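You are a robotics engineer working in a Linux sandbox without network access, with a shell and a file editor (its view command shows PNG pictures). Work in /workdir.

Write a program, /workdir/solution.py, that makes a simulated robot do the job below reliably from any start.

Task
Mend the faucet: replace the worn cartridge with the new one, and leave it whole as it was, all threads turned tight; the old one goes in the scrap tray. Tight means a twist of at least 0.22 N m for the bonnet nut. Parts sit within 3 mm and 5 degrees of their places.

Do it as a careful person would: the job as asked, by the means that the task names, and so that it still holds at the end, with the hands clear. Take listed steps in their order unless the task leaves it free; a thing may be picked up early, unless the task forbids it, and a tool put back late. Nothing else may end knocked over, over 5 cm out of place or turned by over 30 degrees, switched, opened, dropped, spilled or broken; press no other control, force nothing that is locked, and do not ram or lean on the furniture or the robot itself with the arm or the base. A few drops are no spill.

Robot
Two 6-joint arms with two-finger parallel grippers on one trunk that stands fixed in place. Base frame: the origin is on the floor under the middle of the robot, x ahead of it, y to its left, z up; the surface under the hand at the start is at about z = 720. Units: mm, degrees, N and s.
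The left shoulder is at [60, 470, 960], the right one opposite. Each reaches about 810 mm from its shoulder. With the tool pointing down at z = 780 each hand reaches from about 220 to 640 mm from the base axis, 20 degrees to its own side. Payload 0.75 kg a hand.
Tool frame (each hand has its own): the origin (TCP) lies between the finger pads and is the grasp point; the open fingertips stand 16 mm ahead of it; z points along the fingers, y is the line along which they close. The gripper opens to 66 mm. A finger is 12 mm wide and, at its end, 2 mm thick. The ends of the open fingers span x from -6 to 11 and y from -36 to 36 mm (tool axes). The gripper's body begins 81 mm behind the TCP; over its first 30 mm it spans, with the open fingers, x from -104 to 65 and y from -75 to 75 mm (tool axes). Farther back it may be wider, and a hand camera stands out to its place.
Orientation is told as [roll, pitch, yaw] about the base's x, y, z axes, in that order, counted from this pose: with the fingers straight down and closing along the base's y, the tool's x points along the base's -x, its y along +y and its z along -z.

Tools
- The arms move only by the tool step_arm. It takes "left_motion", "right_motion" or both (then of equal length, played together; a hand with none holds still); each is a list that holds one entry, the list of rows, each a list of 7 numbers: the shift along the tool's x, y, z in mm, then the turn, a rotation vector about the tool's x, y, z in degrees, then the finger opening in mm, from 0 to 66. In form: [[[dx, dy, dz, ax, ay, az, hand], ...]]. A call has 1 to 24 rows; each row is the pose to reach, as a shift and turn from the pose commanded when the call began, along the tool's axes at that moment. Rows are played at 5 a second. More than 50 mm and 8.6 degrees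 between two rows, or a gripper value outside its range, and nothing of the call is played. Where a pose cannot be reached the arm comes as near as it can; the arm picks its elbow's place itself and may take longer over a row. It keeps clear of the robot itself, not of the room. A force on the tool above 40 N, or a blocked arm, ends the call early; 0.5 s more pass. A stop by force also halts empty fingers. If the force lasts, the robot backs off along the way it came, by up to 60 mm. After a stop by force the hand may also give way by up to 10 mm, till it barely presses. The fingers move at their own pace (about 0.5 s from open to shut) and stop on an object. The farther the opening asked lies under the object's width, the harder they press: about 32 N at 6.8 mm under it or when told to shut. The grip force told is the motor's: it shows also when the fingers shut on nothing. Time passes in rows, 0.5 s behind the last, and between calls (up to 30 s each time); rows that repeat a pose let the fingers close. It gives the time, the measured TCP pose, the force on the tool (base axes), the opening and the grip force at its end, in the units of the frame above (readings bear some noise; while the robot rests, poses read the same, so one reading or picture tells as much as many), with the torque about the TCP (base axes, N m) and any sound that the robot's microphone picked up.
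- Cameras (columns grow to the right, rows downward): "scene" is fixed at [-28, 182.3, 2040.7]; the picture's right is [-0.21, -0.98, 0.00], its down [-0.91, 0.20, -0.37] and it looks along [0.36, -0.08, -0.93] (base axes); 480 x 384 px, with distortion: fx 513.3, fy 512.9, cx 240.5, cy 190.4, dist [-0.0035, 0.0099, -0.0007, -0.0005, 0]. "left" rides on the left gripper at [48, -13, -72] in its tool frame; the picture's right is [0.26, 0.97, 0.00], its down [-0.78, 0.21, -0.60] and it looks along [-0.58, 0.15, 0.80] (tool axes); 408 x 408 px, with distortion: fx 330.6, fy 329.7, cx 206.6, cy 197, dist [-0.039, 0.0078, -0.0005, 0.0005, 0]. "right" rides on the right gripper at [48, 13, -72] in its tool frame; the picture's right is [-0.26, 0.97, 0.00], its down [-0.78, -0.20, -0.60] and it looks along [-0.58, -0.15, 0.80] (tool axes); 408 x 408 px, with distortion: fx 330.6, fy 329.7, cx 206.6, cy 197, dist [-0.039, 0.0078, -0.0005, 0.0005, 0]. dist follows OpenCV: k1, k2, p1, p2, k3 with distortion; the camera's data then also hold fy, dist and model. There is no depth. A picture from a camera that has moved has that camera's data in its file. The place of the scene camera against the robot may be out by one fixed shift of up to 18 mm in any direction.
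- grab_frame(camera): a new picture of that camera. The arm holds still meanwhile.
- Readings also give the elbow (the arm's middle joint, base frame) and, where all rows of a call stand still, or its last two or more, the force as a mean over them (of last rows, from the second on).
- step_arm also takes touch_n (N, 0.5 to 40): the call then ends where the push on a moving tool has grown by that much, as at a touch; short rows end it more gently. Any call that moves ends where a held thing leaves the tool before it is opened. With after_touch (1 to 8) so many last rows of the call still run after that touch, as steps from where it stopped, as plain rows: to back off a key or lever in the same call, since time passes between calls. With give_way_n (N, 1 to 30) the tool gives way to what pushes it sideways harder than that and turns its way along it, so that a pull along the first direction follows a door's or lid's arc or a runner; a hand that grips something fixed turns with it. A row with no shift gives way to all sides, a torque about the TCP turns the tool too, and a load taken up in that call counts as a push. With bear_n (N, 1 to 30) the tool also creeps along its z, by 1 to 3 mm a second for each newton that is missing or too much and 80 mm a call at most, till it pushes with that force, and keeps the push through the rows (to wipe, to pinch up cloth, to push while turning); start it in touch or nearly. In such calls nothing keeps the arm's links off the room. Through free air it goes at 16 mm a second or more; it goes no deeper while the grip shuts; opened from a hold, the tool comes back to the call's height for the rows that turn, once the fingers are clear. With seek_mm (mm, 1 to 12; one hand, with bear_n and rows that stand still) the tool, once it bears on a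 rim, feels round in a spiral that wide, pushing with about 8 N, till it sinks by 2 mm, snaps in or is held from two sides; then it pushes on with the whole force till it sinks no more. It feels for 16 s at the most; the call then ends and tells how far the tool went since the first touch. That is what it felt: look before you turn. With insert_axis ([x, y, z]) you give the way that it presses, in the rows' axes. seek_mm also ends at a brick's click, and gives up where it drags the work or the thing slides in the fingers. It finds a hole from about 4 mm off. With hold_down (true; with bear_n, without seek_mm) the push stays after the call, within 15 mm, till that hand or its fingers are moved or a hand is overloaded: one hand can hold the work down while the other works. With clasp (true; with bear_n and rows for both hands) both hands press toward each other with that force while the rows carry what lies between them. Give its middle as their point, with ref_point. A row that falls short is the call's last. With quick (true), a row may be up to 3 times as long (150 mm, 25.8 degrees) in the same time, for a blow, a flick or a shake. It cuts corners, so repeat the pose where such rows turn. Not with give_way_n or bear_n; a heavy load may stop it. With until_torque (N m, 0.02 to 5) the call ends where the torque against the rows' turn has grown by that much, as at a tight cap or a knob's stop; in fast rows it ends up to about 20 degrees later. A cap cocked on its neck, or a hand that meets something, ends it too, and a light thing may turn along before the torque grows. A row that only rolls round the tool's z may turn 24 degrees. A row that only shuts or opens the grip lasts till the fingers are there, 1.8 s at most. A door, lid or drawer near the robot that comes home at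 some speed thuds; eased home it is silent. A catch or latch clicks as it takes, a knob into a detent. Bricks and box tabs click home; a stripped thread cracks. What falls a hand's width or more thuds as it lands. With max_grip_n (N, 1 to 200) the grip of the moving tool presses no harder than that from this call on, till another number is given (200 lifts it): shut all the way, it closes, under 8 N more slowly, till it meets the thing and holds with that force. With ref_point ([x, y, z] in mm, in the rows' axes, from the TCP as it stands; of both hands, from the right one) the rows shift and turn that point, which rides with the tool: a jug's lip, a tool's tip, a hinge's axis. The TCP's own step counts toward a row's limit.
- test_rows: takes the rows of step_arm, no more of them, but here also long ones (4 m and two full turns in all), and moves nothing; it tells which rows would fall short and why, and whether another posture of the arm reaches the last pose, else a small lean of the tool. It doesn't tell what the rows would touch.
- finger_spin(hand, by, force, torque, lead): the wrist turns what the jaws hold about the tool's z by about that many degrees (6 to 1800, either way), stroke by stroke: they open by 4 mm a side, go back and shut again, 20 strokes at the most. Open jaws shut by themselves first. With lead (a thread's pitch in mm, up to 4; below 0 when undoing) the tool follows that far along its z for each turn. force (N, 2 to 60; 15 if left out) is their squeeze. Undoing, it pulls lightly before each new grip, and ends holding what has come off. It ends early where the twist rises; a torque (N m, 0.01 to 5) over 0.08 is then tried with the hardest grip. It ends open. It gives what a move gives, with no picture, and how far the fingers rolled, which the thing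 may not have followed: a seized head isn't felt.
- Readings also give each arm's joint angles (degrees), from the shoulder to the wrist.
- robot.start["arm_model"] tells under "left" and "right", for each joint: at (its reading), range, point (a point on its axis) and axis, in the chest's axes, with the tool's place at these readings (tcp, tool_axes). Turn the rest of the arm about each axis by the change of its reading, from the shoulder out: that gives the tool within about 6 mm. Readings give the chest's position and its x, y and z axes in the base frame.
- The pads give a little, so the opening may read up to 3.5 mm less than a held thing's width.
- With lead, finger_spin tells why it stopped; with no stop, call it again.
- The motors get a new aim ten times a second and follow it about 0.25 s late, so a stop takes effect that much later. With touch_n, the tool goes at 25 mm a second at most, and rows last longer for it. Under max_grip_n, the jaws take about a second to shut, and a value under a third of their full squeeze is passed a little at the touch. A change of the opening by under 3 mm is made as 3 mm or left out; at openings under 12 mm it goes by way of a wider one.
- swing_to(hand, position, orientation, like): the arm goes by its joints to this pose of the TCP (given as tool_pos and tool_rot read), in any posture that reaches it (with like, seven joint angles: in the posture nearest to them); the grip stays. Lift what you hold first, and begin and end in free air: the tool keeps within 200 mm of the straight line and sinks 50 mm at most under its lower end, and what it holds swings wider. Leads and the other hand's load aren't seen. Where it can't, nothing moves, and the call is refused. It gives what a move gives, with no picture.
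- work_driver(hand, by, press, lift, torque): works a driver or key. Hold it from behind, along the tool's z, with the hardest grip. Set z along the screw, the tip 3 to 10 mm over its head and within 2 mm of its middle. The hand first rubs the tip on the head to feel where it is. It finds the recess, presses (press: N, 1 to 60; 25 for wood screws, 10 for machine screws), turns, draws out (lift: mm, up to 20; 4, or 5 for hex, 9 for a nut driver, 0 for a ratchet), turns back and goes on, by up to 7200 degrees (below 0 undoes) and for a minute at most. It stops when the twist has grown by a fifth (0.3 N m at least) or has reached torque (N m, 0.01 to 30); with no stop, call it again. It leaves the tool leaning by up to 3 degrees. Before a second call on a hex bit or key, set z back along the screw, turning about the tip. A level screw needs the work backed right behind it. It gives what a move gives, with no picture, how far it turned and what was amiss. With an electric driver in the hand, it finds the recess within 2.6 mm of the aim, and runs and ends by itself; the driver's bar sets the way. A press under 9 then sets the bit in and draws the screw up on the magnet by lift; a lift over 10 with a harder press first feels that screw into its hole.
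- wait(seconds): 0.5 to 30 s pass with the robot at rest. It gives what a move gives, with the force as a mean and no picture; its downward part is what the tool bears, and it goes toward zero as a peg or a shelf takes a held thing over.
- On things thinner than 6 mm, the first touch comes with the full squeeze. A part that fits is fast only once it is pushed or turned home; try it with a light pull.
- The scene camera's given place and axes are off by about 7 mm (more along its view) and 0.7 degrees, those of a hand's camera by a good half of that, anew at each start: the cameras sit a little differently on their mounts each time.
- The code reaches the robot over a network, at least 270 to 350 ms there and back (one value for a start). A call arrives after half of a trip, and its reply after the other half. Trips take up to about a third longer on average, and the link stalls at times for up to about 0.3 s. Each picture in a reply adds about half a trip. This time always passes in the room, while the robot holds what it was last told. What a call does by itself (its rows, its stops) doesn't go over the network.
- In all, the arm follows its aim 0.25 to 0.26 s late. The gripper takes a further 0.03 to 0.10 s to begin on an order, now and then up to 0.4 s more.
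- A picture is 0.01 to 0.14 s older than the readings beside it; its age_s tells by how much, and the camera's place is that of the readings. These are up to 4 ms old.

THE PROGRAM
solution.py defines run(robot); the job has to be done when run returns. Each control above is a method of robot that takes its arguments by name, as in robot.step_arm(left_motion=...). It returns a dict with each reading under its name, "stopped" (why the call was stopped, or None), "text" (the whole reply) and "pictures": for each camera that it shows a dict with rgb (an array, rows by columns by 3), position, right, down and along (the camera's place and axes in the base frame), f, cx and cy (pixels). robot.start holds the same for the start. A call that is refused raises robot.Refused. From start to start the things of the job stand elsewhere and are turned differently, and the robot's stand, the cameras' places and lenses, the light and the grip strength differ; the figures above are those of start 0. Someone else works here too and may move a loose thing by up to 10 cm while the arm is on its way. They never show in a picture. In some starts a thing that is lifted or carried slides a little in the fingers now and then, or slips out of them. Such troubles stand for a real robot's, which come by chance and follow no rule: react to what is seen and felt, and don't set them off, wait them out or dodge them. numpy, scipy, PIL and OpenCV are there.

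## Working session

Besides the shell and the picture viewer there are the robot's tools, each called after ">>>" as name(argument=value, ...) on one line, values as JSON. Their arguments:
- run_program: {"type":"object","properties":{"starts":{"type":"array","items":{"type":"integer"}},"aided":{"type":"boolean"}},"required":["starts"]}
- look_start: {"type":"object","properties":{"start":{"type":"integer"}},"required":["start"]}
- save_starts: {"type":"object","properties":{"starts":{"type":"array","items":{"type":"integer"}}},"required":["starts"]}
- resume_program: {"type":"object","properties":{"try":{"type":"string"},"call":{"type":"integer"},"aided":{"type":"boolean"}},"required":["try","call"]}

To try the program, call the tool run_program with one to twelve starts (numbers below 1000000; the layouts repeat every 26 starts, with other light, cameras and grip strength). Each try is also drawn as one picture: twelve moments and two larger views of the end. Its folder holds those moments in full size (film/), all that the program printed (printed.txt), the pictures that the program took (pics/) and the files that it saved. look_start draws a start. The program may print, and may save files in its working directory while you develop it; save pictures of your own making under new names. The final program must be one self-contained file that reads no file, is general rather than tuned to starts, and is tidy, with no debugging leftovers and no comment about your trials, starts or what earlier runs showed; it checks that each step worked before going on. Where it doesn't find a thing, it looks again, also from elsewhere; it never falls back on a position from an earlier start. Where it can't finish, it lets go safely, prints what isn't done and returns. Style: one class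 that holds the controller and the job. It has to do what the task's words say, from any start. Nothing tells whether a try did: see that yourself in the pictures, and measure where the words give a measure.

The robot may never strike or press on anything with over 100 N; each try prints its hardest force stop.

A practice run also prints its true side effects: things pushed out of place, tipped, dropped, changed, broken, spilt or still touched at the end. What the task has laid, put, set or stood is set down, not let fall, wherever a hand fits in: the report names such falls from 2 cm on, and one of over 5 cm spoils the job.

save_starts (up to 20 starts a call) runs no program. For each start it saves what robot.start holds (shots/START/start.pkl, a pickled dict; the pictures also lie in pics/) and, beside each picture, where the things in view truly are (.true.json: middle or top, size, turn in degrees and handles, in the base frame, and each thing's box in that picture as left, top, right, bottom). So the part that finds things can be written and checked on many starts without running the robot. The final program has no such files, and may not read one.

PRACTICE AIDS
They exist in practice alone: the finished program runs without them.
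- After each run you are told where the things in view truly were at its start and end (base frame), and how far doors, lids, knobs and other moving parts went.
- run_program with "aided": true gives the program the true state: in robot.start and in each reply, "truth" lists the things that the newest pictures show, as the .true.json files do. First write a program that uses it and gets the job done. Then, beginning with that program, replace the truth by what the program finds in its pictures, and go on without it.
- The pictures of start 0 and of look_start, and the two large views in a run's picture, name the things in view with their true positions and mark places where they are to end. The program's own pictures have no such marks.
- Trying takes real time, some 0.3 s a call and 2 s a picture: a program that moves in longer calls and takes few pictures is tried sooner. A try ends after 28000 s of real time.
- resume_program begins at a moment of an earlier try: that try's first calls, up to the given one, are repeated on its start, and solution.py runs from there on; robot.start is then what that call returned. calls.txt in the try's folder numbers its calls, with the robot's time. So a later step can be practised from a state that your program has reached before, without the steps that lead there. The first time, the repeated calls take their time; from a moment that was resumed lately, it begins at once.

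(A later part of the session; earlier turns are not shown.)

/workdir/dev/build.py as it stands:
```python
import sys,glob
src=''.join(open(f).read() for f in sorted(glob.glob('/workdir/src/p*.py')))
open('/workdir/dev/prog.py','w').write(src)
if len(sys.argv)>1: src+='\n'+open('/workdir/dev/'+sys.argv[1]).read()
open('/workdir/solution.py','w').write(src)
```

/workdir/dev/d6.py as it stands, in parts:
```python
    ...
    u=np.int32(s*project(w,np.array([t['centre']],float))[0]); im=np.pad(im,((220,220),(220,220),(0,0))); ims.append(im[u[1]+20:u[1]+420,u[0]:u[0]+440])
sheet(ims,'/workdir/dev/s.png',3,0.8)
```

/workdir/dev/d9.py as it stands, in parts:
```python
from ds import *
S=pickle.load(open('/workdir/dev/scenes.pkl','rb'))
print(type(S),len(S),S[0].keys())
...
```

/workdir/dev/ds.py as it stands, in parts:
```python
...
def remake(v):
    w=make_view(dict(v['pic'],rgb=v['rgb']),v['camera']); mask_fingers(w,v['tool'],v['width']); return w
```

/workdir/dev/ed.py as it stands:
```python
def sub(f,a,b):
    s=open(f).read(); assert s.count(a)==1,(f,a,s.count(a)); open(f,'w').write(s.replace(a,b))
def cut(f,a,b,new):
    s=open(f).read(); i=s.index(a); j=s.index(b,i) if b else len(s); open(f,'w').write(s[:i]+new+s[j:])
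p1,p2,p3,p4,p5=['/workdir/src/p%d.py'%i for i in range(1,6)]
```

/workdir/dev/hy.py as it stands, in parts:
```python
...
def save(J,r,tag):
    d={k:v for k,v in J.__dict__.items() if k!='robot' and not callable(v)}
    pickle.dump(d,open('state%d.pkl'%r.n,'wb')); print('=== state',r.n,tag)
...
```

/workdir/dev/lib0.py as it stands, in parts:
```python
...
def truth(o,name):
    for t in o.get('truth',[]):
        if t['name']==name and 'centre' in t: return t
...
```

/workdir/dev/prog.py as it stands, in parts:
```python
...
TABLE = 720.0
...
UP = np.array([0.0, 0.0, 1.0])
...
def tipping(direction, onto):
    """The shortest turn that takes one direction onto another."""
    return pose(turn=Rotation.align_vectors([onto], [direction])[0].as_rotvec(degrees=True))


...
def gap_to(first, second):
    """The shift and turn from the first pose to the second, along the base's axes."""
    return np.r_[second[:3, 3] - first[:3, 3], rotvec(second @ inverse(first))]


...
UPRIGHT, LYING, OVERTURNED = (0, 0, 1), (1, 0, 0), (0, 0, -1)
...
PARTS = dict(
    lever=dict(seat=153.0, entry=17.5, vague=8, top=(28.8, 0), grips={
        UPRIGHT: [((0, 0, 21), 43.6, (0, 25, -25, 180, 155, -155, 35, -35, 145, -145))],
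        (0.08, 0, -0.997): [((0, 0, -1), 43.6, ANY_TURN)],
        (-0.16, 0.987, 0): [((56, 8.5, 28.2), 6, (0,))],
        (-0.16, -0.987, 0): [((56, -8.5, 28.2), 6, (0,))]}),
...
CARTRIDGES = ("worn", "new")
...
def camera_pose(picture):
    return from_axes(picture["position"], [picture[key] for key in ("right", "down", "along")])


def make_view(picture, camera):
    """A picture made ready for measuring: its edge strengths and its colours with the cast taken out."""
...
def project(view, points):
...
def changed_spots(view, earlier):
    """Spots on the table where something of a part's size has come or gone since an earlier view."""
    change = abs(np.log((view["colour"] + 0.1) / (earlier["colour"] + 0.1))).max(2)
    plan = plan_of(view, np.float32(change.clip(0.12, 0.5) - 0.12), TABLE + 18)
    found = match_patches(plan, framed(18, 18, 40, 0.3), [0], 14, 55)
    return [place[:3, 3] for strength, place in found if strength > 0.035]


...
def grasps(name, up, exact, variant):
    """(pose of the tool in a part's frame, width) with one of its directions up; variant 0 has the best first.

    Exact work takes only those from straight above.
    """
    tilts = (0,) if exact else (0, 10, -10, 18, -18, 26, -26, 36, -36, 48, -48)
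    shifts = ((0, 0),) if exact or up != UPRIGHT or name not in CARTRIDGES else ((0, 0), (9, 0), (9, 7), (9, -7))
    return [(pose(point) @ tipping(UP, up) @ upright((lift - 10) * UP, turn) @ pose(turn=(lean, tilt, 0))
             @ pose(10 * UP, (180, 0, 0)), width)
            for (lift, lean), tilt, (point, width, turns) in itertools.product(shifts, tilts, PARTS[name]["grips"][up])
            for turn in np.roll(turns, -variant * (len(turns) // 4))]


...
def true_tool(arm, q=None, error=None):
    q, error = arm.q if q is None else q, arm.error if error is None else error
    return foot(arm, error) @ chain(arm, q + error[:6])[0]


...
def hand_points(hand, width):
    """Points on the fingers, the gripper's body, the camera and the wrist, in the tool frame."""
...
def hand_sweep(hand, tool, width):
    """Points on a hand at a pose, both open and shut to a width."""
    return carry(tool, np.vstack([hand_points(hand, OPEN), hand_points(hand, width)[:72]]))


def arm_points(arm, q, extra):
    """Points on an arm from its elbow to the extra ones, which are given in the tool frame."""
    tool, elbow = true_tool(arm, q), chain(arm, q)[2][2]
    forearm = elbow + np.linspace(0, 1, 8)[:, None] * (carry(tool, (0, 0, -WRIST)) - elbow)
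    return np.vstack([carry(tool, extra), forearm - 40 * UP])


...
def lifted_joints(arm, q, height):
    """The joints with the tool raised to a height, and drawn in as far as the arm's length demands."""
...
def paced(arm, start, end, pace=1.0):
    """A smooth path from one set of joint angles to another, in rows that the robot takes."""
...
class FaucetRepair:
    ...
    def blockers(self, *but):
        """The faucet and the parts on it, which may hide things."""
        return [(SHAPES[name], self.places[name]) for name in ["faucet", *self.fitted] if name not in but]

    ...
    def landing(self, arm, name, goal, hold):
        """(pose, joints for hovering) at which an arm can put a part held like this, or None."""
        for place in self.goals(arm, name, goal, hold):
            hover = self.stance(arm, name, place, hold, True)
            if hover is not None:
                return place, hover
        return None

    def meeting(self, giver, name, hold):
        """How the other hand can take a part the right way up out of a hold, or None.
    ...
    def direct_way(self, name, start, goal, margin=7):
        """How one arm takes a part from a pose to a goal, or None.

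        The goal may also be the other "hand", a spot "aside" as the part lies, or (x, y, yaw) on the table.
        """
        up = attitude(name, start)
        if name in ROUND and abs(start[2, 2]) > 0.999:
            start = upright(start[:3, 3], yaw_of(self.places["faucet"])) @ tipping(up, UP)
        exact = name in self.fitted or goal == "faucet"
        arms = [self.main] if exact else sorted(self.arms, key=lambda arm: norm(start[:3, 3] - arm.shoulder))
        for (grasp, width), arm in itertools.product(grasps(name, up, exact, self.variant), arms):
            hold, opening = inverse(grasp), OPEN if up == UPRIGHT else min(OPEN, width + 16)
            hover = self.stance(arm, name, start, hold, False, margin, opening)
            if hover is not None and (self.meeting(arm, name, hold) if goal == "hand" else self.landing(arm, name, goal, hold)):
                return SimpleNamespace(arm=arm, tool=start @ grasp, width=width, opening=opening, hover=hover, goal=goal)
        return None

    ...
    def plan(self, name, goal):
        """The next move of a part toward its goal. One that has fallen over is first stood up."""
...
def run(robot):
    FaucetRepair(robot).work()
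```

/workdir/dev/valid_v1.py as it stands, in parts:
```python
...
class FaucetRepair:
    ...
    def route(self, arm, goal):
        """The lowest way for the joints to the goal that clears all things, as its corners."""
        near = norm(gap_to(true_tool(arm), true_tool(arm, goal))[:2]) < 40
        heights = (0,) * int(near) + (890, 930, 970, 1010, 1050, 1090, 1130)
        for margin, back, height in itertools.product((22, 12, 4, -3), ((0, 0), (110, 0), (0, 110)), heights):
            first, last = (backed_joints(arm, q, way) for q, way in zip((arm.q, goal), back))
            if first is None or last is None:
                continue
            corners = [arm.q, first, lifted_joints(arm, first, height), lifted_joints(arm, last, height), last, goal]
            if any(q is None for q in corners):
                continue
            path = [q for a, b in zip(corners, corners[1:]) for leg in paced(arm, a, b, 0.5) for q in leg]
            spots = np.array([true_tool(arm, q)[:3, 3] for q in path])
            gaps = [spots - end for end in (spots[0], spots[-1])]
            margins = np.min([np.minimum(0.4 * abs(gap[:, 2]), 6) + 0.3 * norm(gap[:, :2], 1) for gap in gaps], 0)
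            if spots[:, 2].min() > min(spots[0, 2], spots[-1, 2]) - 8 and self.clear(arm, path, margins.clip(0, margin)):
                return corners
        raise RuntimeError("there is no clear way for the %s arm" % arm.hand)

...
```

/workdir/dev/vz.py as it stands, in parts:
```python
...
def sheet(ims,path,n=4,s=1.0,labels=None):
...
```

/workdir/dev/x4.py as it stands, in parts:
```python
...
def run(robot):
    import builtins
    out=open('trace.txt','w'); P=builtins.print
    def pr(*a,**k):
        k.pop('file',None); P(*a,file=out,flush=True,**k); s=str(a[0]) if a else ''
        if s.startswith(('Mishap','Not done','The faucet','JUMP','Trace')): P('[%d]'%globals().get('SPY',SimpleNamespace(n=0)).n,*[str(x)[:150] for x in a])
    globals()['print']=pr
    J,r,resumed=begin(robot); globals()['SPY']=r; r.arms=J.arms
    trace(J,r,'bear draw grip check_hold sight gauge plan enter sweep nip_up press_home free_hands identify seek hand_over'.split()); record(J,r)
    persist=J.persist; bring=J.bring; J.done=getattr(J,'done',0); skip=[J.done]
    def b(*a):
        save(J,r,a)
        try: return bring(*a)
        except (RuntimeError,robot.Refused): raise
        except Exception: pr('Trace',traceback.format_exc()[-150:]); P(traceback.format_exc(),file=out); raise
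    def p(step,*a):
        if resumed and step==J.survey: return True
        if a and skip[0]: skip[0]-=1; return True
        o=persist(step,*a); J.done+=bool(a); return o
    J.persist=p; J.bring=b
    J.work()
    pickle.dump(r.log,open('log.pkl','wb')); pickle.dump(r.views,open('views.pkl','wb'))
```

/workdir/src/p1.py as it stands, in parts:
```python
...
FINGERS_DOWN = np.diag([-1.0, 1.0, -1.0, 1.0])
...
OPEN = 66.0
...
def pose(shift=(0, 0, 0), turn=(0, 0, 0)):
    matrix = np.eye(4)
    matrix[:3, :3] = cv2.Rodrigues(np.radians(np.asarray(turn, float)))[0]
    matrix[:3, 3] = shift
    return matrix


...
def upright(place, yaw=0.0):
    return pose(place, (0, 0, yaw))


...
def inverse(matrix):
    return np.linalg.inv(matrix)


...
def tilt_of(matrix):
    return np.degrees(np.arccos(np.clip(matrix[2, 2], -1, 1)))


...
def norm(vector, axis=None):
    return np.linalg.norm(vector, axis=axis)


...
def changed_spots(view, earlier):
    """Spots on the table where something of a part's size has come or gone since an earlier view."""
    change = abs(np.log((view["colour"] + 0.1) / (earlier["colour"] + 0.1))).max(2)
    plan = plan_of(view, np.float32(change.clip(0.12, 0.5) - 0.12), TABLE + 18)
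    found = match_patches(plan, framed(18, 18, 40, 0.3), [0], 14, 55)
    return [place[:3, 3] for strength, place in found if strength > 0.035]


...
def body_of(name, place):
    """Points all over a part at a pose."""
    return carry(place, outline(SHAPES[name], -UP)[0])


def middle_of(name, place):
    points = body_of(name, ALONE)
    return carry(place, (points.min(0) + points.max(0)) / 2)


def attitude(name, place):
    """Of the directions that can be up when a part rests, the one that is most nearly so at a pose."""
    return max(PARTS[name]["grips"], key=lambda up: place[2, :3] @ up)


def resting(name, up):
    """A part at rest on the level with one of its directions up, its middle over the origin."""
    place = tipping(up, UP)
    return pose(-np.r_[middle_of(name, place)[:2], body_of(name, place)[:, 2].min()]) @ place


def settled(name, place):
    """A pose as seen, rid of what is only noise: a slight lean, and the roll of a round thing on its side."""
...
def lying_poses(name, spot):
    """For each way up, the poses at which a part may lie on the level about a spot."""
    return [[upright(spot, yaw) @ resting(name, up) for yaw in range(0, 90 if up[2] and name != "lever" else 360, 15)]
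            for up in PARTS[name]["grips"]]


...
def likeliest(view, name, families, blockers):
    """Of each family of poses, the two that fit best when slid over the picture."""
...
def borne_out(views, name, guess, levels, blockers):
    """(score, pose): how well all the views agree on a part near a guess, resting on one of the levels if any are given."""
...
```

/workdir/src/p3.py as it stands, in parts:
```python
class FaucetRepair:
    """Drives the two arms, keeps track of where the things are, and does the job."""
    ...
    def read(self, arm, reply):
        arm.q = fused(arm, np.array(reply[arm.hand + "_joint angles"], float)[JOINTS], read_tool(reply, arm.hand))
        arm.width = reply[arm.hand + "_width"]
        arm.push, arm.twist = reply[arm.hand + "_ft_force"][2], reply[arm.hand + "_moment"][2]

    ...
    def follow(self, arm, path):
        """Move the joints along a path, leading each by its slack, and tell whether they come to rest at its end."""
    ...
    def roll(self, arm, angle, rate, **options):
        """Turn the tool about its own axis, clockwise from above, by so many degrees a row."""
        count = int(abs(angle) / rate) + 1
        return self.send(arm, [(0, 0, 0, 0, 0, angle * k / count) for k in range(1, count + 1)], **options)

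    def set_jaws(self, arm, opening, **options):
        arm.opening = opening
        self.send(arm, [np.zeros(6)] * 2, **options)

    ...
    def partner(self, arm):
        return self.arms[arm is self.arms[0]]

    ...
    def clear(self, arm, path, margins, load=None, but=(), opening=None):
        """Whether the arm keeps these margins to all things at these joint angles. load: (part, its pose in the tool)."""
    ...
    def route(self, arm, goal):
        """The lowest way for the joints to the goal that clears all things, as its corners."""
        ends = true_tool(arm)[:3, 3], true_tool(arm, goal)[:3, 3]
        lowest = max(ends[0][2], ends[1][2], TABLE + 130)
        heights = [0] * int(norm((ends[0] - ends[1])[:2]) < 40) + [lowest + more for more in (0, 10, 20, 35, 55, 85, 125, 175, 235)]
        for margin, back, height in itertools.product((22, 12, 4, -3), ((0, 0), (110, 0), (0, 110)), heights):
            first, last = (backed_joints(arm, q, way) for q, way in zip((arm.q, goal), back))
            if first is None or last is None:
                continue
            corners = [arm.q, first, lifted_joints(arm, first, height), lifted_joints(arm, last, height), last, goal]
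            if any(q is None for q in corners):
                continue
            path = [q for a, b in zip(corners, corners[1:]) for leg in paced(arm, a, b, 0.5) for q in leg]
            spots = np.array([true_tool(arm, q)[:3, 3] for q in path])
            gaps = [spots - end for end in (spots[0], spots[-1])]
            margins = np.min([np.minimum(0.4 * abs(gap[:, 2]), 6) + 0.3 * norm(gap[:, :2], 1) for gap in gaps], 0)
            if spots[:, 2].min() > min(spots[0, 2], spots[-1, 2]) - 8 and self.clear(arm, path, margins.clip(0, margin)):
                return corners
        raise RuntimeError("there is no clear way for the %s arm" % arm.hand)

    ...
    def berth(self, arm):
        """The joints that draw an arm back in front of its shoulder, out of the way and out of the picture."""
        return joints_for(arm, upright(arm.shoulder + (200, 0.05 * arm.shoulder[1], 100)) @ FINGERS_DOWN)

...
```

```bash
cd /workdir/dev; cat > /tmp/e.py <<'E'
from ed import *
sub(p4,'exact = name in self.fitted or goal == "faucet"','exact = goal == "faucet" or (name in self.fitted and start[2, 3] > TABLE + 80)')
E
PYTHONPATH=. python /tmp/e.py; python build.py
cat > d10.py <<'E'
from ds import *
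S=pickle.load(open('/workdir/dev/scenes.pkl','rb')); ims=[]
for i in (3,6,10,26,30,36):
    s=S[i]; v,r=[make_view(p,camera_pose(p)) for p in (s['pic'],s['ref'])]
    change = abs(np.log((v["colour"] + 0.1) / (r["colour"] + 0.1))).max(2)
    im=np.uint8(np.clip(s['pic']['rgb']*0.4+change[...,None]*400,0,255)).copy()
    for p in changed_spots(v,r): cv2.circle(im,tuple(np.int32(project(v,p+18*UP))),4,(255,0,0),1)
    cv2.circle(im,tuple(np.int32(project(v,np.array(s['truth'][s['name']]['centre'],float)))),14,(0,255,0),1); ims.append(im)
sheet(ims,'/workdir/dev/s.png',3)
E
OMP_NUM_THREADS=1 python d10.py & OMP_NUM_THREADS=1 python tp.py > /tmp/tp.txt; wait; cat /tmp/tp.txt
```

```text
0 1.5s +0 lever/l[-125 -200] +9 dome/l[-150  -99] +0 nut/l[ -50 -150] +9 worn/l[ 149   25] +7 worn/r[  82  260] +21 new/l~10[ 149   25] +9 new/l +0 nut/l +9 dome/l +0 lever/l
1 1.4s +0 lever/l[-125 -200] +9 dome/l[-175  -50] +0 nut/l[ -50 -150] +9 worn/l[ 149   25] +7 worn/r[  98  254] +11 new/l~10[ 149   25] +9 new/l +0 nut/l +9 dome/l +0 lever/l
2 1.4s +0 lever/l[ -25 -275] +0 dome/l[175 -50] +0 nut/l[ 174 -175] +9 worn/l[ 175  150] +7 worn/r[   9  290] +11 new/l~10[ 175  150] +9 new/l +0 nut/l +0 dome/l +0 lever/l
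3 1.4s +0 lever/l[-125 -200] +9 dome/l[-175  -50] +0 nut/l[ -50 -150] +9 worn/l[149 -25] +62 worn/r[  74  231] +9 new/l +0 nut/l +0 dome/l +0 lever/l
4 1.0s +0 lever/l[ -75 -200] +0 dome/l[ -50 -350] +0 nut/l[  74 -275] +9 worn/l[ 150  100] +7 worn/r[   9  290] +9 new/l +0 nut/l +0 dome/l +0 lever/l
5 0.8s +9 lever/r[-50 150] +9 dome/r[-100  250] +9 nut/r[-150  375] +9 worn/r[   9  290] +9 new/r +0 nut/r +9 dome/r +9 lever/r
6 1.3s +0 lever/l[-100 -200] +9 dome/l[-150  -25] +9 nut/l[-149 -124] +9 worn/l[ 149   25] +7 worn/r[ 112  253] +21 new/r~18[ 149   25] +9 new/l +0 nut/l +0 dome/l +0 lever/l
7 1.2s +0 lever/l[ -75 -200] +0 dome/l[ -50 -350] +0 nut/l[  74 -275] +9 worn/l[ 150   50] +7 worn/r[   9  290] +11 new/r[ 150   50] +9 new/l +0 nut/l +0 dome/l +0 lever/l
8 1.2s +0 lever/l[ -75 -200] +0 dome/l[ -50 -350] +0 nut/l[  74 -275] +9 worn/l[ 150   50] +7 worn/r[ -8 155] +10 new/r[ 150   50] +9 new/l +0 nut/l +0 dome/l +0 lever/l
9 1.2s +0 lever/l[ -75 -200] +0 dome/l[ -50 -350] +0 nut/l[  74 -275] +9 worn/l[ 150   50] +7 worn/r[-48 142] +11 new/r[ 150   50] +9 new/l +0 nut/l +0 dome/l +0 lever/l
10 2.2s +0 lever/l[ -75 -174] +9 dome/l[-150  -25] +9 nut/l[-149 -124] +9 worn/l[ 149   25] +27 worn/r~18[   9  289] +21 new/l~10[ 149   25] +9 new/l +9 nut/l +0 dome/l +0 lever/l
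11 2.3s +0 lever/l[-100 -200] +9 dome/l[-150  -25] +9 nut/l[-149 -124] +9 worn/l[ 149   25] +8 worn/r~26[   9  289] +9 new/l +9 nut/l +9 dome/l +0 lever/l
12 1.2s +0 lever/l[ -50 -225] +0 dome/l[   0 -375] +0 nut/l[ 124 -250] +9 worn/l[ 175  100] +7 worn/r[  15  189] +9 new/l +0 nut/l +0 dome/l +0 lever/l
13 1.7s +34 lever/l[-175 -249] +9 dome/l[ -75 -150] +9 nut/l[-150   75] +9 worn/l[ 174   75] +7 worn/r[ 123  246] +9 new/l +9 nut/l +10 dome/l +34 lever/l
14 1.2s +0 lever/l[ -25 -275] +0 dome/l[175 -50] +0 nut/l[ 174 -175] +9 worn/l[ 150  150] +7 worn/r[   9  290] +11 new/r[ 175  150] +9 new/l +0 nut/l +0 dome/l +0 lever/l
15 3.0s +0 lever/l[-100 -249] +10 dome/l[ -49 -175] +34 nut/l[-174 -350] +10 worn/l[ 175   25] +62 worn/r~18[ 122  238] +0 new/l~10[ 175   75] +9 new/l +34 nut/l +0 dome/l +0 lever/l
16 4.8s +0 lever/l[ -50 -175] +10 dome/l[-175 -275] +0 nut/l[ -75 -250] +10 worn/l[ 149    0] +7 worn/r~18[   9  289] +11 new/l~18[ 149    0] +9 new/l +0 nut/l +19 dome/l +0 lever/l
17 2.1s +0 lever/l[ -50 -225] +9 dome/l[-125 -350] +0 nut/l[  25 -400] +9 worn/l[ 150   50] +7 worn/r[ 106  203] +137 new/r~26[ 150   50] +9 new/l +0 nut/l +9 dome/l +0 lever/l
18 2.2s +0 lever/l[-125 -200] +9 dome/l[-150  -75] +0 nut/l[ -50 -150] +9 worn/l[ 149   25] +62 worn/r~18[   9  289] +11 new/r[ 149   25] +9 new/l +0 nut/l +9 dome/l +0 lever/l
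19 1.3s +0 lever/l[-100 -200] +9 dome/l[-150  -25] +9 nut/l[-149 -124] +9 worn/l[149 -50] +62 worn/r[  84  194] +9 new/l +0 nut/l +9 dome/l +0 lever/l
20 2.0s +0 lever/l[ -75 -174] +9 dome/l[-175 -225] +0 nut/l[-174 -325] +9 worn/l[ 174   25] +7 worn/r~18[   9  289] +9 new/l +0 nut/l +0 dome/l +0 lever/l
21 1.8s +0 lever/l[ -25 -275] +0 dome/l[175 -50] +0 nut/l[ 174 -175] +9 worn/l[ 175  125] +7 worn/r~10[  28  181] +11 new/r[ 175  150] +9 new/l +0 nut/l +0 dome/l +0 lever/l
22 1.6s +0 lever/l[ -75 -200] +0 dome/l[ -50 -350] +0 nut/l[  74 -275] +9 worn/l[ 150   50] +7 worn/r[ 115  183] +127 new/l~19[ 150   50] +9 new/l +0 nut/l +0 dome/l +0 lever/l
23 1.9s +0 lever/l[ -75 -199] +9 dome/l[-175 -299] +9 nut/l[-150  -99] +9 worn/l[174 -25] +62 worn/r~10[ 120  243] +11 new/r~10[174 -25] +9 new/l +0 nut/l +10 dome/l +0 lever/l
24 2.7s +0 lever/l[-125 -200] +0 dome/l[ -50 -150] +9 nut/l[-150  -75] +9 worn/l[ 149   25] +17 worn/r~18[   9  263] +47 new/r~26[ 149   25] +9 new/l +9 nut/l +0 dome/l +0 lever/l
25 1.0s +0 lever/l[ -25 -275] +0 dome/l[175 -50] +0 nut/l[ 174 -175] +9 worn/l[ 175  150] +7 worn/r[   9  290] +9 new/l +0 nut/l +0 dome/l +0 lever/l
```

View /workdir/dev/s.png

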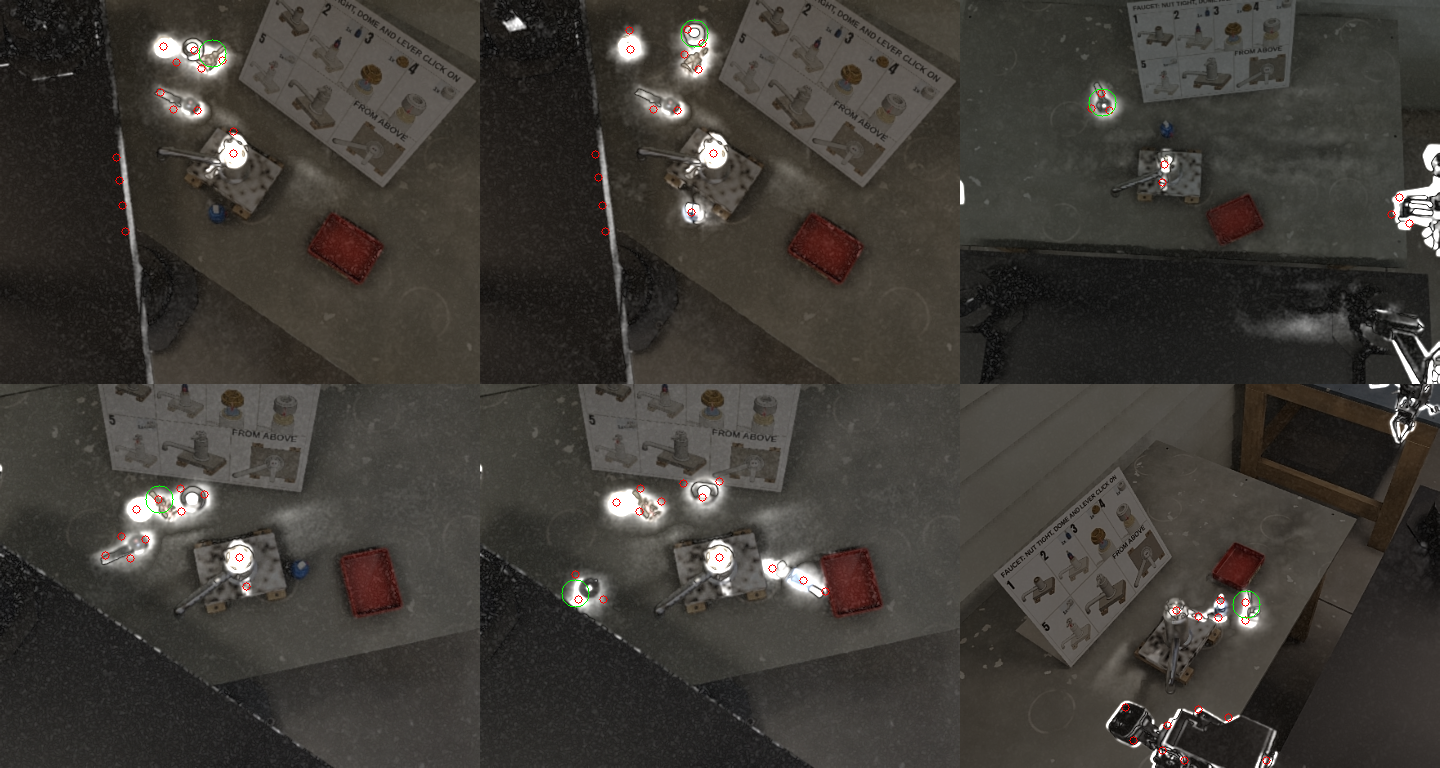

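```bash
cd /workdir/dev; sed -i 's/framed(18, 18, 40, 0.3), \[0\], 14, 55)/framed(18, 18, 40, 0.3), [0], 20, 55)/' ../src/p1.py; python build.py; cat > d11.py <<'E'
from ds import *
S=pickle.load(open('/workdir/dev/scenes.pkl','rb')); L=pickle.load(open('/workdir/dev/lost.pkl','rb'))
class R: pass
import os,copy
cache='/tmp/fits%s.pkl'%sys.argv[1]; C=pickle.load(open(cache,'rb')) if os.path.exists(cache) else {}
for s in S[int(sys.argv[1])::2]:
    name=s['name']; t=s['truth'][name]; run=s['run'].split('/')[-1]
    if t['tilt']<5 or t['centre'][2]<700: continue
    vs=[v for v in L if v['run']==run and v['lost']==name]
    r=R(); r.start=s['start']; J=FaucetRepair(r)
    for a,b in zip(J.arms,s['arms']): a.error=b.error; a.q=J.berth(a)
    J.places=dict(s['places']); J.fitted=list(s['fitted']); J.main=min(J.arms,key=lambda a:norm(a.shoulder-J.places['faucet'][:3,3]))
    tt=s['truth']['tray']; 
    if (run,name) not in C:
        if vs:
            V=[remake(v) for v in vs[:2]]; G=likeliest(V[0],name,lying_poses(name,(*t['centre'][:2],720)),J.blockers())
            C[run,name]=max((borne_out(V,name,g,[720],J.blockers()) for g in G),key=lambda f:f[0])
        else: C[run,name]=(0,upright((*t['centre'][:2],720),t['yaw'])@resting(name,attitude(name,pose(turn=(t['tilt'],0,0)) if name=='lever' else pose(turn=(0,-t['tilt'],0)))))
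        pickle.dump(C,open(cache,'wb'))
    sc,p=C[run,name]; J.places[name]=settled(name,p); off=middle_of(name,p)-t['centre']
    J.places['tray']=upright((*(tt['centre'][:2]+off[:2]),720),tt['yaw']); t0=time.time(); out=[]
    try:
      for k in range(3):
        w=J.plan(name,'table'); arm=w.arm; hold=inverse(w.tool)@J.places[name]
        out.append('%s %s w%d tilt%d (%.0fs)'%(arm.hand,w.goal,w.width,tilt_of(w.tool@FINGERS_DOWN),time.time()-t0))
        J.route(arm,w.hover); arm.q=w.hover; arm.held,arm.hold=name,hold
        if w.goal=='hand':
            g,tk,grasp,width=J.meeting(arm,name,hold); J.route(arm,g); arm.q=g; o=J.partner(arm)
            cs=J.route(o,tk); path=[q for a,b in zip(cs,cs[1:]) for leg in paced(o,a,b,.5) for q in leg]
            mine=np.vstack([arm_points(arm,g,hand_points(arm.hand,width)),body_of(name,true_tool(arm)@hold)])
            d=[cdist(mine,arm_points(o,q,hand_points(o.hand,OPEN))).min() for q in path]
            room=cdist(hand_sweep(arm.hand,inverse(hold),10),hand_sweep(o.hand,grasp,width)).min()
            out.append('at %s q %s %s gap %.0f/%.0f room %.0f'%(np.int32(true_tool(arm)[:3,3]),np.int32(g),np.int32(tk),min(d),d[-1],room)); break
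        place,h2=J.landing(arm,name,w.goal,hold); J.route(arm,h2); out.append('land tilt %d'%tilt_of(place@inverse(hold)@FINGERS_DOWN)); arm.held=None; J.places[name]=settled(name,place)
        if w.goal=='table': break
    except RuntimeError as e: out.append('FAIL '+str(e))
    print(run[9:],name,t['tilt'],'%.2f'%sc,'%.0fs'%(time.time()-t0),*out,flush=True)
E
(OMP_NUM_THREADS=1 timeout 550 python d11.py 0 > /tmp/a.txt 2>&1 &  OMP_NUM_THREADS=1 timeout 550 python d11.py 1 > /tmp/b.txt 2>&1; wait); cat /tmp/a.txt /tmp/b.txt
```

```text
 new 90 0.00 4s FAIL neither arm can bring the new cartridge to the table
 lever 175 0.00 7s left hand w43 tilt17 (4s) at [ 337    0  940] q [  47   24  115  123   45  131] [  39   17  124  119   51 -132] gap 38/39 room 12
 new 90 0.00 2s right hand w36 tilt36 (1s) at [ 400   10  886] q [  41   37   90   88   40 -115] [  26   20  109   79   53 -118] gap 46/46 room 30
 dome 180 0.00 4s left hand w56 tilt0 (3s) at [ 400 -103  878] q [ 49  47  75  91  33 -32] [  19   21  119   90   55 -144] gap 35/35 room 19
 new 90 0.00 0s FAIL neither arm can bring the new cartridge to the table
 worn 90 0.00 2s left hand w36 tilt18 (2s) at [398  -6 900] q [ 45  31  86  52  37 -82] [ 37  13  97  45  48 -80] gap 43/54 room 25
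 nut 180 0.00 8s left hand w51 tilt0 (5s) at [ 400    1  940] q [  38   31   95   96   53  161] [  30   23  105   89   59 -113] gap 42/42 room 16
 lever 175 0.00 6s FAIL neither arm can bring the lever to the table
 new 90 0.00 1s left hand w36 tilt26 (1s) at [ 404 -110  888] q [ 46  57  51  66  56 -61] [ 13  26  98  61  77  88] gap 46/46 room 32
 lever 90 0.00 1s right hand w6 tilt0 (0s) at [339  -4 898] q [ 42  30  94  75  49 -16] [  32   31   86   62   61 -147] gap 29/39 room 27
 new 90 0.00 3s right hand w36 tilt10 (3s) at [ 397   10  892] q [  45   30   92   71   27 -101] [  35   11  109   63   37   75] gap 46/46 room 28
 new 90 0.00 7s left hand w36 tilt36 (6s) at [321  -2 894] q [  65   22  117 -149   26  -82] [  76    1  135 -132   26   83] gap 37/38 room 15
 worn 90 0.00 4s left table w12 tilt36 (3s) land tilt 53
 nut 180 0.00 4s left hand w51 tilt18 (3s) at [397 -98 880] q [  51   43   82  112   28  131] [  23   16  130   99   52 -147] gap 41/41 room 16
 lever 175 0.00 17s left aside w43 tilt48 (9s) FAIL there is no clear way for the left arm
 new 90 0.00 24s left hand w36 tilt0 (24s) at [403 -10 894] q [ 41  38  75  52  52 -66] [ 29  25  83  53  66 -70] gap 46/46 room 26
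 nut 180 0.00 7s left hand w51 tilt0 (6s) at [399 -98 880] q [ 50  44  79  99  30 -52] [  21   19  122   96   52 -156] gap 40/41 room 16
 lever 175 0.00 5s left hand w43 tilt0 (4s) at [399 -99 880] q [ 50  45  80 104  31 -60] [  20   20  123   98   54 -165] gap 39/39 room 12
 nut 180 0.00 3s left hand w51 tilt0 (2s) at [ 399    1  880] q [  44   37  109  148   52 -142] [  37   29  127  140   63  129] gap 32/41 room 16
 new 90 0.00 2s right table w12 tilt36 (1s) land tilt 53
 worn 90 0.00 4s left table w12 tilt36 (4s) land tilt 53
 nut 180 0.00 8s left hand w51 tilt0 (5s) at [ 400    1  940] q [  39   30   97   97   49  153] [  31   23  106   92   55 -125] gap 41/41 room 16
 lever 13 0.00 0s left table w43 tilt0 (0s) land tilt 0
```

```bash
cd /workdir/dev; python -c "
import pickle
print(pickle.load(open('scenes.pkl','rb'))[0]['run'])"; rm /tmp/fits*.pkl; sed -i "s/run=s\['run'\].split('\/')\[-1\]/run='035_start'+s['run'][-2:]/" d11.py; (OMP_NUM_THREADS=1 timeout 550 python d11.py 0 > /tmp/a.txt 2>&1 &  OMP_NUM_THREADS=1 timeout 550 python d11.py 1 > /tmp/b.txt 2>&1; wait); cat /tmp/a.txt /tmp/b.txt
```

```text
19
19 new 90 0.00 4s FAIL neither arm can bring the new cartridge to the table
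22 lever 175 0.72 10s left hand w43 tilt9 (6s) FAIL there is no clear way for the right arm
23 new 90 0.58 1s right hand w36 tilt25 (1s) at [ 399   10  889] q [  43   35   90   81   35 -112] [  29   16  109   73   47   65] gap 46/46 room 32
23 dome 180 0.69 3s left hand w56 tilt10 (2s) at [ 398 -103  877] q [  51   45   80  106   28  123] [  21   19  125  100   52 -152] gap 35/35 room 19
24 new 90 0.79 0s FAIL neither arm can bring the new cartridge to the table
26 worn 90 0.76 3s left hand w36 tilt0 (2s) at [397 -11 894] q [  48   30   87   40   32  105] [  40    9  104   38   40  100] gap 50/54 room 30
26 nut 180 0.77 7s left hand w51 tilt0 (3s) at [ 400    1  940] q [  38   30   96   98   51  159] [  30   22  107   91   57 -121] gap 41/41 room 16
26 lever 175 0.00 6s FAIL neither arm can bring the lever to the table
27 new 90 0.58 5s right aside w12 tilt10 (2s) land tilt 9 right hand w36 tilt0 (5s) at [ 396   10  894] q [ 49  30  91  51  24  86] [  39    7  110   50   32   85] gap 54/54 room 31
28 lever 90 0.60 1s right hand w6 tilt0 (0s) at [463  -4 880] q [  37   39   80   69   38 -165] [ 37  21 102  69  38 -37] gap 25/39 room 27
28 new 90 0.62 7s left table w12 tilt36 (7s) land tilt 53
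30 new 90 0.00 6s left hand w36 tilt36 (5s) at [321  -2 894] q [  65   22  117 -149   26  -82] [  76    1  135 -132   26   83] gap 37/38 room 15
20 worn 90 0.67 3s left hand w36 tilt9 (3s) at [ 404 -110  892] q [  47   56   45   55   58  125] [ 18  19  99  51  70  89] gap 46/46 room 26
20 nut 180 0.00 4s left hand w51 tilt18 (3s) at [397 -98 880] q [  51   43   82  112   28  131] [  23   16  130   99   52 -147] gap 41/41 room 16
20 lever 175 0.00 16s left aside w43 tilt48 (8s) FAIL there is no clear way for the left arm
21 new 90 0.67 8s left table w12 tilt36 (7s) land tilt 53
23 nut 180 0.77 7s left hand w51 tilt0 (6s) FAIL there is no clear way for the right arm
23 lever 175 0.83 5s left hand w43 tilt0 (4s) at [399 -99 880] q [ 50  45  80 104  31 -60] [  20   20  123   98   54 -165] gap 39/39 room 12
25 nut 180 0.64 3s left hand w51 tilt0 (2s) at [ 400    1  880] q [  38   38   97  107   50  152] [  29   28  112  100   57 -129] gap 41/41 room 16
26 new 90 0.66 3s right hand w36 tilt18 (2s) at [ 400    8  899] q [  46   33   82   41   43  108] [ 36  16  90  41  55 -72] gap 45/47 room 26
27 worn 90 0.64 4s right hand w36 tilt9 (4s) at [ 401    8  898] q [ 44  35  80  48  45 -77] [ 33  18  91  46  56 -77] gap 50/54 room 31
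27 nut 180 0.67 7s left hand w51 tilt0 (5s) at [339 -98 880] q [  54   40   88  106   31  141] [  24   14  132   94   56 -149] gap 41/41 room 16
27 lever 13 0.82 0s left table w43 tilt0 (0s) land tilt 0
```

```bash
cd /workdir/dev; sed -e 's/if t\[.tilt.\]<5 or/if (run[9:],name) not in (("22","lever"),("23","nut")) or t["tilt"]<5 or/' -e 's/^            cs=J.route(o,tk);/            dbg(J,o,tk); cs=J.route(o,tk);/' d11.py > d12.py; python - <<'E'
s=open('/workdir/dev/d12.py').read()
s=s.replace("class R: pass","""class R: pass
def dbg(J,arm,goal):
    print(np.int32(arm.q),np.int32(goal),true_tool(arm,goal)[:3,3])
    for h in (1060,1100,1180,1280):
        c=[arm.q,lifted_joints(arm,arm.q,h),lifted_joints(arm,goal,h),goal]
        print(h,[None if q is None else np.int32(q) for q in c])
        if all(q is not None for q in c):
            path=[q for a,b in zip(c,c[1:]) for leg in paced(arm,a,b,.5) for q in leg]; print(np.int32([true_tool(arm,q)[2,3] for q in path]),J.clear(arm,path,0))
""")
open('/workdir/dev/d12.py','w').write(s)
E
python d12.py 0; python d12.py 1
```

```text
[ -2 -27 116  -1  90  -6] [  40   15  124  121   47  158] [331.10 -77.79 956.55]
1060 [array([ -2, -27, 116,  -1,  90,  -6], dtype=int32), array([ -2, -27, 116,  -1,  90,  -6], dtype=int32), None, array([  40,   15,  124,  121,   47,  158], dtype=int32)]
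1100 [array([ -2, -27, 116,  -1,  90,  -6], dtype=int32), array([ -2, -26, 108,  -1,  97,  -6], dtype=int32), None, array([  40,   15,  124,  121,   47,  158], dtype=int32)]
1180 [array([ -2, -27, 116,  -1,  90,  -6], dtype=int32), array([ -2, -22,  88,  -1, 112,  -6], dtype=int32), None, array([  40,   15,  124,  121,   47,  158], dtype=int32)]
1280 [array([ -2, -27, 116,  -1,  90,  -6], dtype=int32), None, None, array([  40,   15,  124,  121,   47,  158], dtype=int32)]
22 lever 175 0.72 10s left hand w43 tilt9 (6s) FAIL there is no clear way for the right arm
[ -3 -29 117   0  89  -6] [  25   21  135  128   58  138] [ 380.18 -174.00  893.53]
1060 [array([ -3, -29, 117,   0,  89,  -6], dtype=int32), array([ -3, -29, 117,   0,  89,  -6], dtype=int32), None, array([  25,   21,  135,  128,   58,  138], dtype=int32)]
1100 [array([ -3, -29, 117,   0,  89,  -6], dtype=int32), array([ -3, -28, 109,   0,  96,  -6], dtype=int32), None, array([  25,   21,  135,  128,   58,  138], dtype=int32)]
1180 [array([ -3, -29, 117,   0,  89,  -6], dtype=int32), array([ -3, -24,  89,   0, 111,  -6], dtype=int32), None, array([  25,   21,  135,  128,   58,  138], dtype=int32)]
1280 [array([ -3, -29, 117,   0,  89,  -6], dtype=int32), None, None, array([  25,   21,  135,  128,   58,  138], dtype=int32)]
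23 nut 180 0.77 7s left hand w51 tilt0 (5s) FAIL there is no clear way for the right arm
```

```bash
cd /workdir/dev; cat > /tmp/e.py <<'E'
from ed import *
cut(p3,"        ends = true_tool(arm)[:3, 3], true_tool(arm, goal)","        for margin, back",'''        near = norm(gap_to(true_tool(arm), true_tool(arm, goal))[:2]) < 40
        heights = [0] * int(near) + [TABLE + height for height in (*range(130, 270, 14), 290, 330, 370, 410)]
''')
cut(p1,"    shifts = ((0, 0),) if exact",None,'''    shifts = [(0, 0)]
    if name in CARTRIDGES and not exact:
        shifts += [(9, 0), (9, 7), (9, -7)] if up == UPRIGHT else [(6.5, lean) for lean in (20, -20, 38, -38)]
    return [(pose(point) @ tipping(UP, up) @ upright((lift - 10) * UP, turn) @ pose(turn=(lean, 0, 0))
             @ pose(turn=(0, tilt, 0)) @ pose(10 * UP, (180, 0, 0)), width)
            for (lift, lean), tilt, (point, width, turns) in itertools.product(shifts, tilts, PARTS[name]["grips"][up])
            for turn in np.roll(turns, -variant * (len(turns) // 4))]
''')
E
PYTHONPATH=. python /tmp/e.py
python - <<'E'
s=open('/workdir/dev/x4.py').read()
s=s.replace("    persist=J.persist;","""    rng=np.random.default_rng(int(abs(robot.start['left_tool_pos'][0])*10+abs(robot.start['right_tool_pos'][1])*1000)); J.dropped=getattr(J,'dropped',set()); plan_drop=[None]
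    hover_for=J.hover_for; follow=J.follow
    def hf(arm,goal):
        if J.done not in J.dropped and not resumed:
            J.dropped.add(J.done)
            if rng.random()<(0.25,0.5,0.6,0.6,0.6,0.6,0.6,0.5)[J.done]: plan_drop[0]=[true_tool(arm)[:3,3],rng.uniform(15,130)]
        try: return hover_for(arm,goal)
        finally: plan_drop[0]=None
    def fo(arm,path):
        if plan_drop[0] and arm.held:
            far=[norm(true_tool(arm,q)[:3,3]-plan_drop[0][0])>plan_drop[0][1] for q in path]
            if any(far):
                plan_drop[0]=None; follow(arm,path[:far.index(True)+1]); P('[%d] DROP'%r.n,arm.held,np.int32(true_tool(arm)[:3,3])); pr('DROP')
                J.set_jaws(arm,OPEN); J.set_jaws(arm,0)
        return follow(arm,path)
    J.hover_for=hf; J.follow=fo
    seek=J.seek
    def sk(name):
        save(J,r,'seek'); o=seek(name); t=r.truth[name]; P('[%d] seek'%r.n,name,o,np.int32(t['centre']),t['tilt'],o and '%.0f'%tilt_of(J.places[name])); return o
    J.seek=sk
    persist=J.persist;""")
open('/workdir/dev/x7.py','w').write(s)
E
python build.py x7.py; (OMP_NUM_THREADS=1 timeout 550 python d11.py 0 > /tmp/a.txt 2>&1 &  OMP_NUM_THREADS=1 timeout 550 python d11.py 1 > /tmp/b.txt 2>&1; wait); cat /tmp/a.txt /tmp/b.txt | cut -c1-150
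```

```text
19 new 90 0.00 15s left hand w36 tilt22 (14s) at [ 402 -106  897] q [ 49  49  57  53  45 -65] [  18   10  109   56   61   61] gap 46/46 room 28
22 lever 175 0.72 10s left hand w43 tilt9 (6s) at [ 340    0  941] q [  48   22  115  125   42 -116] [  40   15  124  121   47  158] gap 39/39 room 12
23 new 90 0.58 1s right hand w36 tilt19 (1s) at [ 400    5  899] q [  45   34   81   50   39  100] [ 33  15  96  46  51  77] gap 54/54 room 31
23 dome 180 0.69 3s left hand w56 tilt10 (2s) at [ 398 -103  877] q [  51   45   80  106   28  123] [  21   19  125  100   52 -152] gap 35/35 room 19
24 new 90 0.79 1s FAIL neither arm can bring the new cartridge to the table
26 worn 90 0.76 6s left hand w36 tilt26 (6s) at [ 402    0  902] q [  42   33   82   53   48  102] [ 34  19  88  47  58  83] gap 46/46 room 25
26 nut 180 0.77 7s left hand w51 tilt0 (3s) at [ 400    1  940] q [  38   30   96   98   51  159] [  30   22  107   91   57 -121] gap 41/41 room 16
26 lever 175 0.00 6s FAIL neither arm can bring the lever to the table
27 new 90 0.58 6s right table w12 tilt40 (6s) land tilt 53
28 lever 90 0.60 0s right hand w6 tilt0 (0s) at [463  -4 880] q [  37   39   80   69   38 -165] [ 37  21 102  69  38 -37] gap 39/39 room 27
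28 new 90 0.62 7s left table w12 tilt36 (7s) land tilt 53
30 new 90 0.00 11s left hand w36 tilt36 (10s) at [321  -2 894] q [  65   22  117 -149   26  -82] [  76    1  135 -132   26   83] gap 38/38 room 15
20 worn 90 0.67 19s left hand w36 tilt9 (18s) at [ 404 -110  892] q [  47   56   45   55   58  125] [ 18  19  99  51  70  89] gap 46/46 room 26
20 nut 180 0.00 4s left hand w51 tilt18 (3s) at [397 -98 880] q [  51   43   82  112   28  131] [  23   16  130   99   52 -147] gap 41/41 room 16
20 lever 175 0.00 21s left aside w43 tilt48 (9s) FAIL there is no clear way for the left arm
21 new 90 0.67 8s left table w12 tilt36 (7s) land tilt 53
23 nut 180 0.77 7s left hand w51 tilt0 (6s) at [399 -98 880] q [  54   44   88  148   32 -131] [  25   21  135  128   58  138] gap 39/41 room 16
23 lever 175 0.83 6s left hand w43 tilt0 (4s) at [399 -99 880] q [ 50  45  80 104  31 -60] [  20   20  123   98   54 -165] gap 39/39 room 12
25 nut 180 0.64 3s left hand w51 tilt0 (2s) at [ 400    1  880] q [  38   38   97  107   50  152] [  29   28  112  100   57 -129] gap 41/41 room 16
26 new 90 0.66 4s right hand w36 tilt18 (4s) at [ 400    8  899] q [  46   33   82   41   43  108] [ 36  16  90  41  55 -72] gap 47/47 room 26
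27 worn 90 0.64 7s right hand w36 tilt9 (7s) at [ 401    8  898] q [ 44  35  80  48  45 -77] [ 33  18  91  46  56 -77] gap 54/54 room 31
27 nut 180 0.67 7s left hand w51 tilt0 (5s) at [339 -98 880] q [  54   40   88  106   31  141] [  24   14  132   94   56 -149] gap 41/41 room 16
27 lever 13 0.82 0s left table w43 tilt0 (0s) land tilt 0
```

>>> run_program(starts=[31,32,33,34], aided=true)

```text
start 31: the program ran to its end; ended at 799 s after 367 calls; force stops 0; side effects: none; picture: runs/036_start31/film.png
truly, at the start (base frame, mm): new cartridge middle [395.0, -177.0, 758.0], turned 148.0 degrees; trim dome middle [420.0, -50.0, 856.0], turned -90.0 degrees; faucet lever middle [389.0, -50.0, 892.0], turned -90.0 degrees; scrap tray top [410.0, -340.0, 724.0], turned -90.0 degrees; scrap tray middle [410.0, -340.0, 734.0], turned -90.0 degrees
truly, at the end (base frame, mm): new cartridge middle [419.0, -50.0, 853.0], turned -90.0 degrees; bonnet nut middle [420.0, -50.0, 852.0], turned 37.0 degrees; trim dome middle [321.0, -200.0, 736.0], turned -43.0 degrees; faucet lever middle [472.0, -239.0, 739.0], turned -61.0 degrees; worn cartridge middle [409.0, -337.0, 763.0], turned -69.0 degrees; scrap tray middle [410.0, -340.0, 734.0], turned -90.0 degrees
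[175] DROP worn [ 453 -205  960]
[177] Mishap: the worn cartridge has slipped out of the fingers
[216] seek worn True [ 459 -204  759] 0 0
[363] Mishap: neither arm can bring the dome to the faucet
[365] Mishap: neither arm can bring the dome to the faucet
[365] Mishap: neither arm can bring the dome to the faucet
[365] Mishap: neither arm can bring the dome to the faucet
[365] Mishap: neither arm can bring the dome to the faucet
[365] Mishap: neither arm can bring the dome to the faucet
[365] Mishap: neither arm can bring the dome to the faucet
[365] Mishap: neither arm can bring the dome to the faucet
[365] Mishap: neither arm can bring the dome to the faucet
[365] Mishap: neither arm can bring the dome to the faucet
[365] Not done: the dome is not brought to the faucet.
[365] Not done: the lever is not brought to the faucet.

start 32: the program ran to its end; ended at 215 s after 95 calls; force stops 0; side effects: none; picture: runs/036_start32/film.png
truly, at the start (base frame, mm): new cartridge middle [462.0, -9.0, 758.0], turned -175.0 degrees; trim dome middle [403.0, 120.0, 856.0], turned -45.0 degrees; faucet lever middle [381.0, 98.0, 892.0], turned -45.0 degrees; scrap tray top [502.0, -139.0, 724.0], turned -136.0 degrees; scrap tray middle [502.0, -139.0, 734.0], turned -136.0 degrees
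truly, at the end (base frame, mm): new cartridge middle [462.0, -9.0, 758.0], turned -175.0 degrees; bonnet nut middle [403.0, 120.0, 852.0], turned -45.0 degrees; trim dome middle [463.0, 188.0, 749.0], turned -41.0 degrees; faucet lever middle [307.0, 347.0, 739.0], turned -119.0 degrees; worn cartridge middle [402.0, 119.0, 853.0], turned -45.0 degrees; scrap tray top [502.0, -139.0, 724.0], turned -136.0 degrees; faucet leaflet middle [563.0, 420.0, 853.0], turned -47.0 degrees
[79] DROP dome [ 439  171  947]
[81] Mishap: the dome has slipped out of the fingers
[92] seek dome True [ 463  188  749] 90 90
[92] Mishap: neither arm can bring the dome to the table
[94] Mishap: neither arm can bring the dome to the table
[94] Mishap: neither arm can bring the dome to the table
[94] Mishap: neither arm can bring the dome to the table
[94] Mishap: neither arm can bring the dome to the table
[94] Mishap: neither arm can bring the dome to the table
[94] Mishap: neither arm can bring the dome to the table
[94] Mishap: neither arm can bring the dome to the table
[94] Mishap: neither arm can bring the dome to the table
[94] Not done: the dome is not brought to the table.
[94] Not done: the bonnet nut is not brought to the table.
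[94] Not done: the worn cartridge is not brought to the tray.
[94] Not done: the new cartridge is not brought to the faucet.
[94] Not done: the bonnet nut is not brought to the faucet.
[94] Not done: the dome is not brought to the faucet.
[94] Not done: the lever is not brought to the faucet.

start 33: the program ran to its end; ended at 1241 s after 542 calls; force stops 0; side effects: none; picture: runs/036_start33/film.png
truly, at the start (base frame, mm): new cartridge middle [459.0, -122.0, 758.0], turned -148.0 degrees; trim dome middle [420.0, 50.0, 856.0], turned -90.0 degrees; faucet lever middle [389.0, 50.0, 892.0], turned -90.0 degrees; scrap tray top [410.0, -240.0, 724.0], turned -90.0 degrees; scrap tray middle [410.0, -240.0, 734.0], turned -90.0 degrees; faucet leaflet middle [724.0, 104.0, 853.0], turned -101.0 degrees
truly, at the end (base frame, mm): new cartridge middle [418.0, 50.0, 854.0], turned -90.0 degrees; bonnet nut middle [544.0, -351.0, 731.0], turned -66.0 degrees; trim dome middle [607.0, 159.0, 736.0], turned 175.0 degrees; faucet lever middle [467.0, 264.0, 739.0], turned -118.0 degrees; worn cartridge middle [408.0, -239.0, 763.0], turned -56.0 degrees; scrap tray top [410.0, -240.0, 724.0], turned -90.0 degrees; scrap tray middle [410.0, -240.0, 734.0], turned -90.0 degrees
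[77] DROP dome [ 429   66  927]
[79] Mishap: the dome has slipped out of the fingers
[103] seek dome True [ 604  153  736] 0 0
[144] DROP nut [ 478  155  916]
[146] Mishap: the bonnet nut has slipped out of the fingers
[163] seek nut True [ 565  116  731] 180 180
[174] Mishap: the bonnet nut is not seen in the fingers
[257] DROP worn [ 318    7  949]
[259] Mishap: the worn cartridge has slipped out of the fingers
[270] seek worn True [303 -67 739] 90 90
[286] Mishap: the worn cartridge is not seen in the fingers
[315] Mishap: the worn cartridge is not seen in the fingers
[443] DROP new [ 456 -127  864]
[445] Mishap: the new cartridge has slipped out of the fingers
[458] seek new True [ 455 -125  759] 0 0
[538] Mishap: neither arm can bring the bonnet nut to the faucet
[540] Mishap: neither arm can bring the bonnet nut to the faucet
[540] Mishap: neither arm can bring the bonnet nut to the faucet
[540] Mishap: neither arm can bring the bonnet nut to the faucet
[540] Mishap: neither arm can bring the bonnet nut to the faucet
[540] Mishap: neither arm can bring the bonnet nut to the faucet
[540] Mishap: neither arm can bring the bonnet nut to the faucet
[540] Mishap: neither arm can bring the bonnet nut to the faucet
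[540] Mishap: neither arm can bring the bonnet nut to the faucet
[540] Mishap: neither arm can bring the bonnet nut to the faucet
[540] Not done: the bonnet nut is not brought to the faucet.
[540] Not done: the dome is not brought to the faucet.
[540] Not done: the lever is not brought to the faucet.

start 34: the program ran to its end; ended at 619 s after 261 calls; force stops 0; side effects: none; picture: runs/036_start34/film.png
truly, at the start (base frame, mm): new cartridge middle [348.0, -219.0, 758.0], turned -145.0 degrees; trim dome middle [420.0, 50.0, 856.0], turned -90.0 degrees; faucet lever middle [389.0, 50.0, 892.0], turned -90.0 degrees; scrap tray top [428.0, -105.0, 724.0], turned 160.0 degrees; scrap tray middle [428.0, -105.0, 734.0], turned 160.0 degrees
truly, at the end (base frame, mm): 
[135] DROP nut [ 440   83  925]
[137] Mishap: the bonnet nut has slipped out of the fingers
[145] seek nut True [ 419  204  743] 144 20
[164] Mishap: the fingers have missed the bonnet nut
[171] Mishap: the fingers have missed the bonnet nut
[179] Mishap: the fingers have missed the bonnet nut
[210] Mishap: the fingers have missed the bonnet nut
[224] Mishap: the fingers have missed the bonnet nut
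[234] Mishap: the fingers have missed the bonnet nut
[241] Mishap: the fingers have missed the bonnet nut
[248] Mishap: the fingers have missed the bonnet nut
[257] Mishap: the fingers have missed the bonnet nut
[257] Not done: the bonnet nut is not brought to the table.
[257] Not done: the worn cartridge is not brought to the tray.
[257] Not done: the new cartridge is not brought to the faucet.
[257] Not done: the bonnet nut is not brought to the faucet.
[257] Not done: the dome is not brought to the faucet.
[257] Not done: the lever is not brought to the faucet.
```

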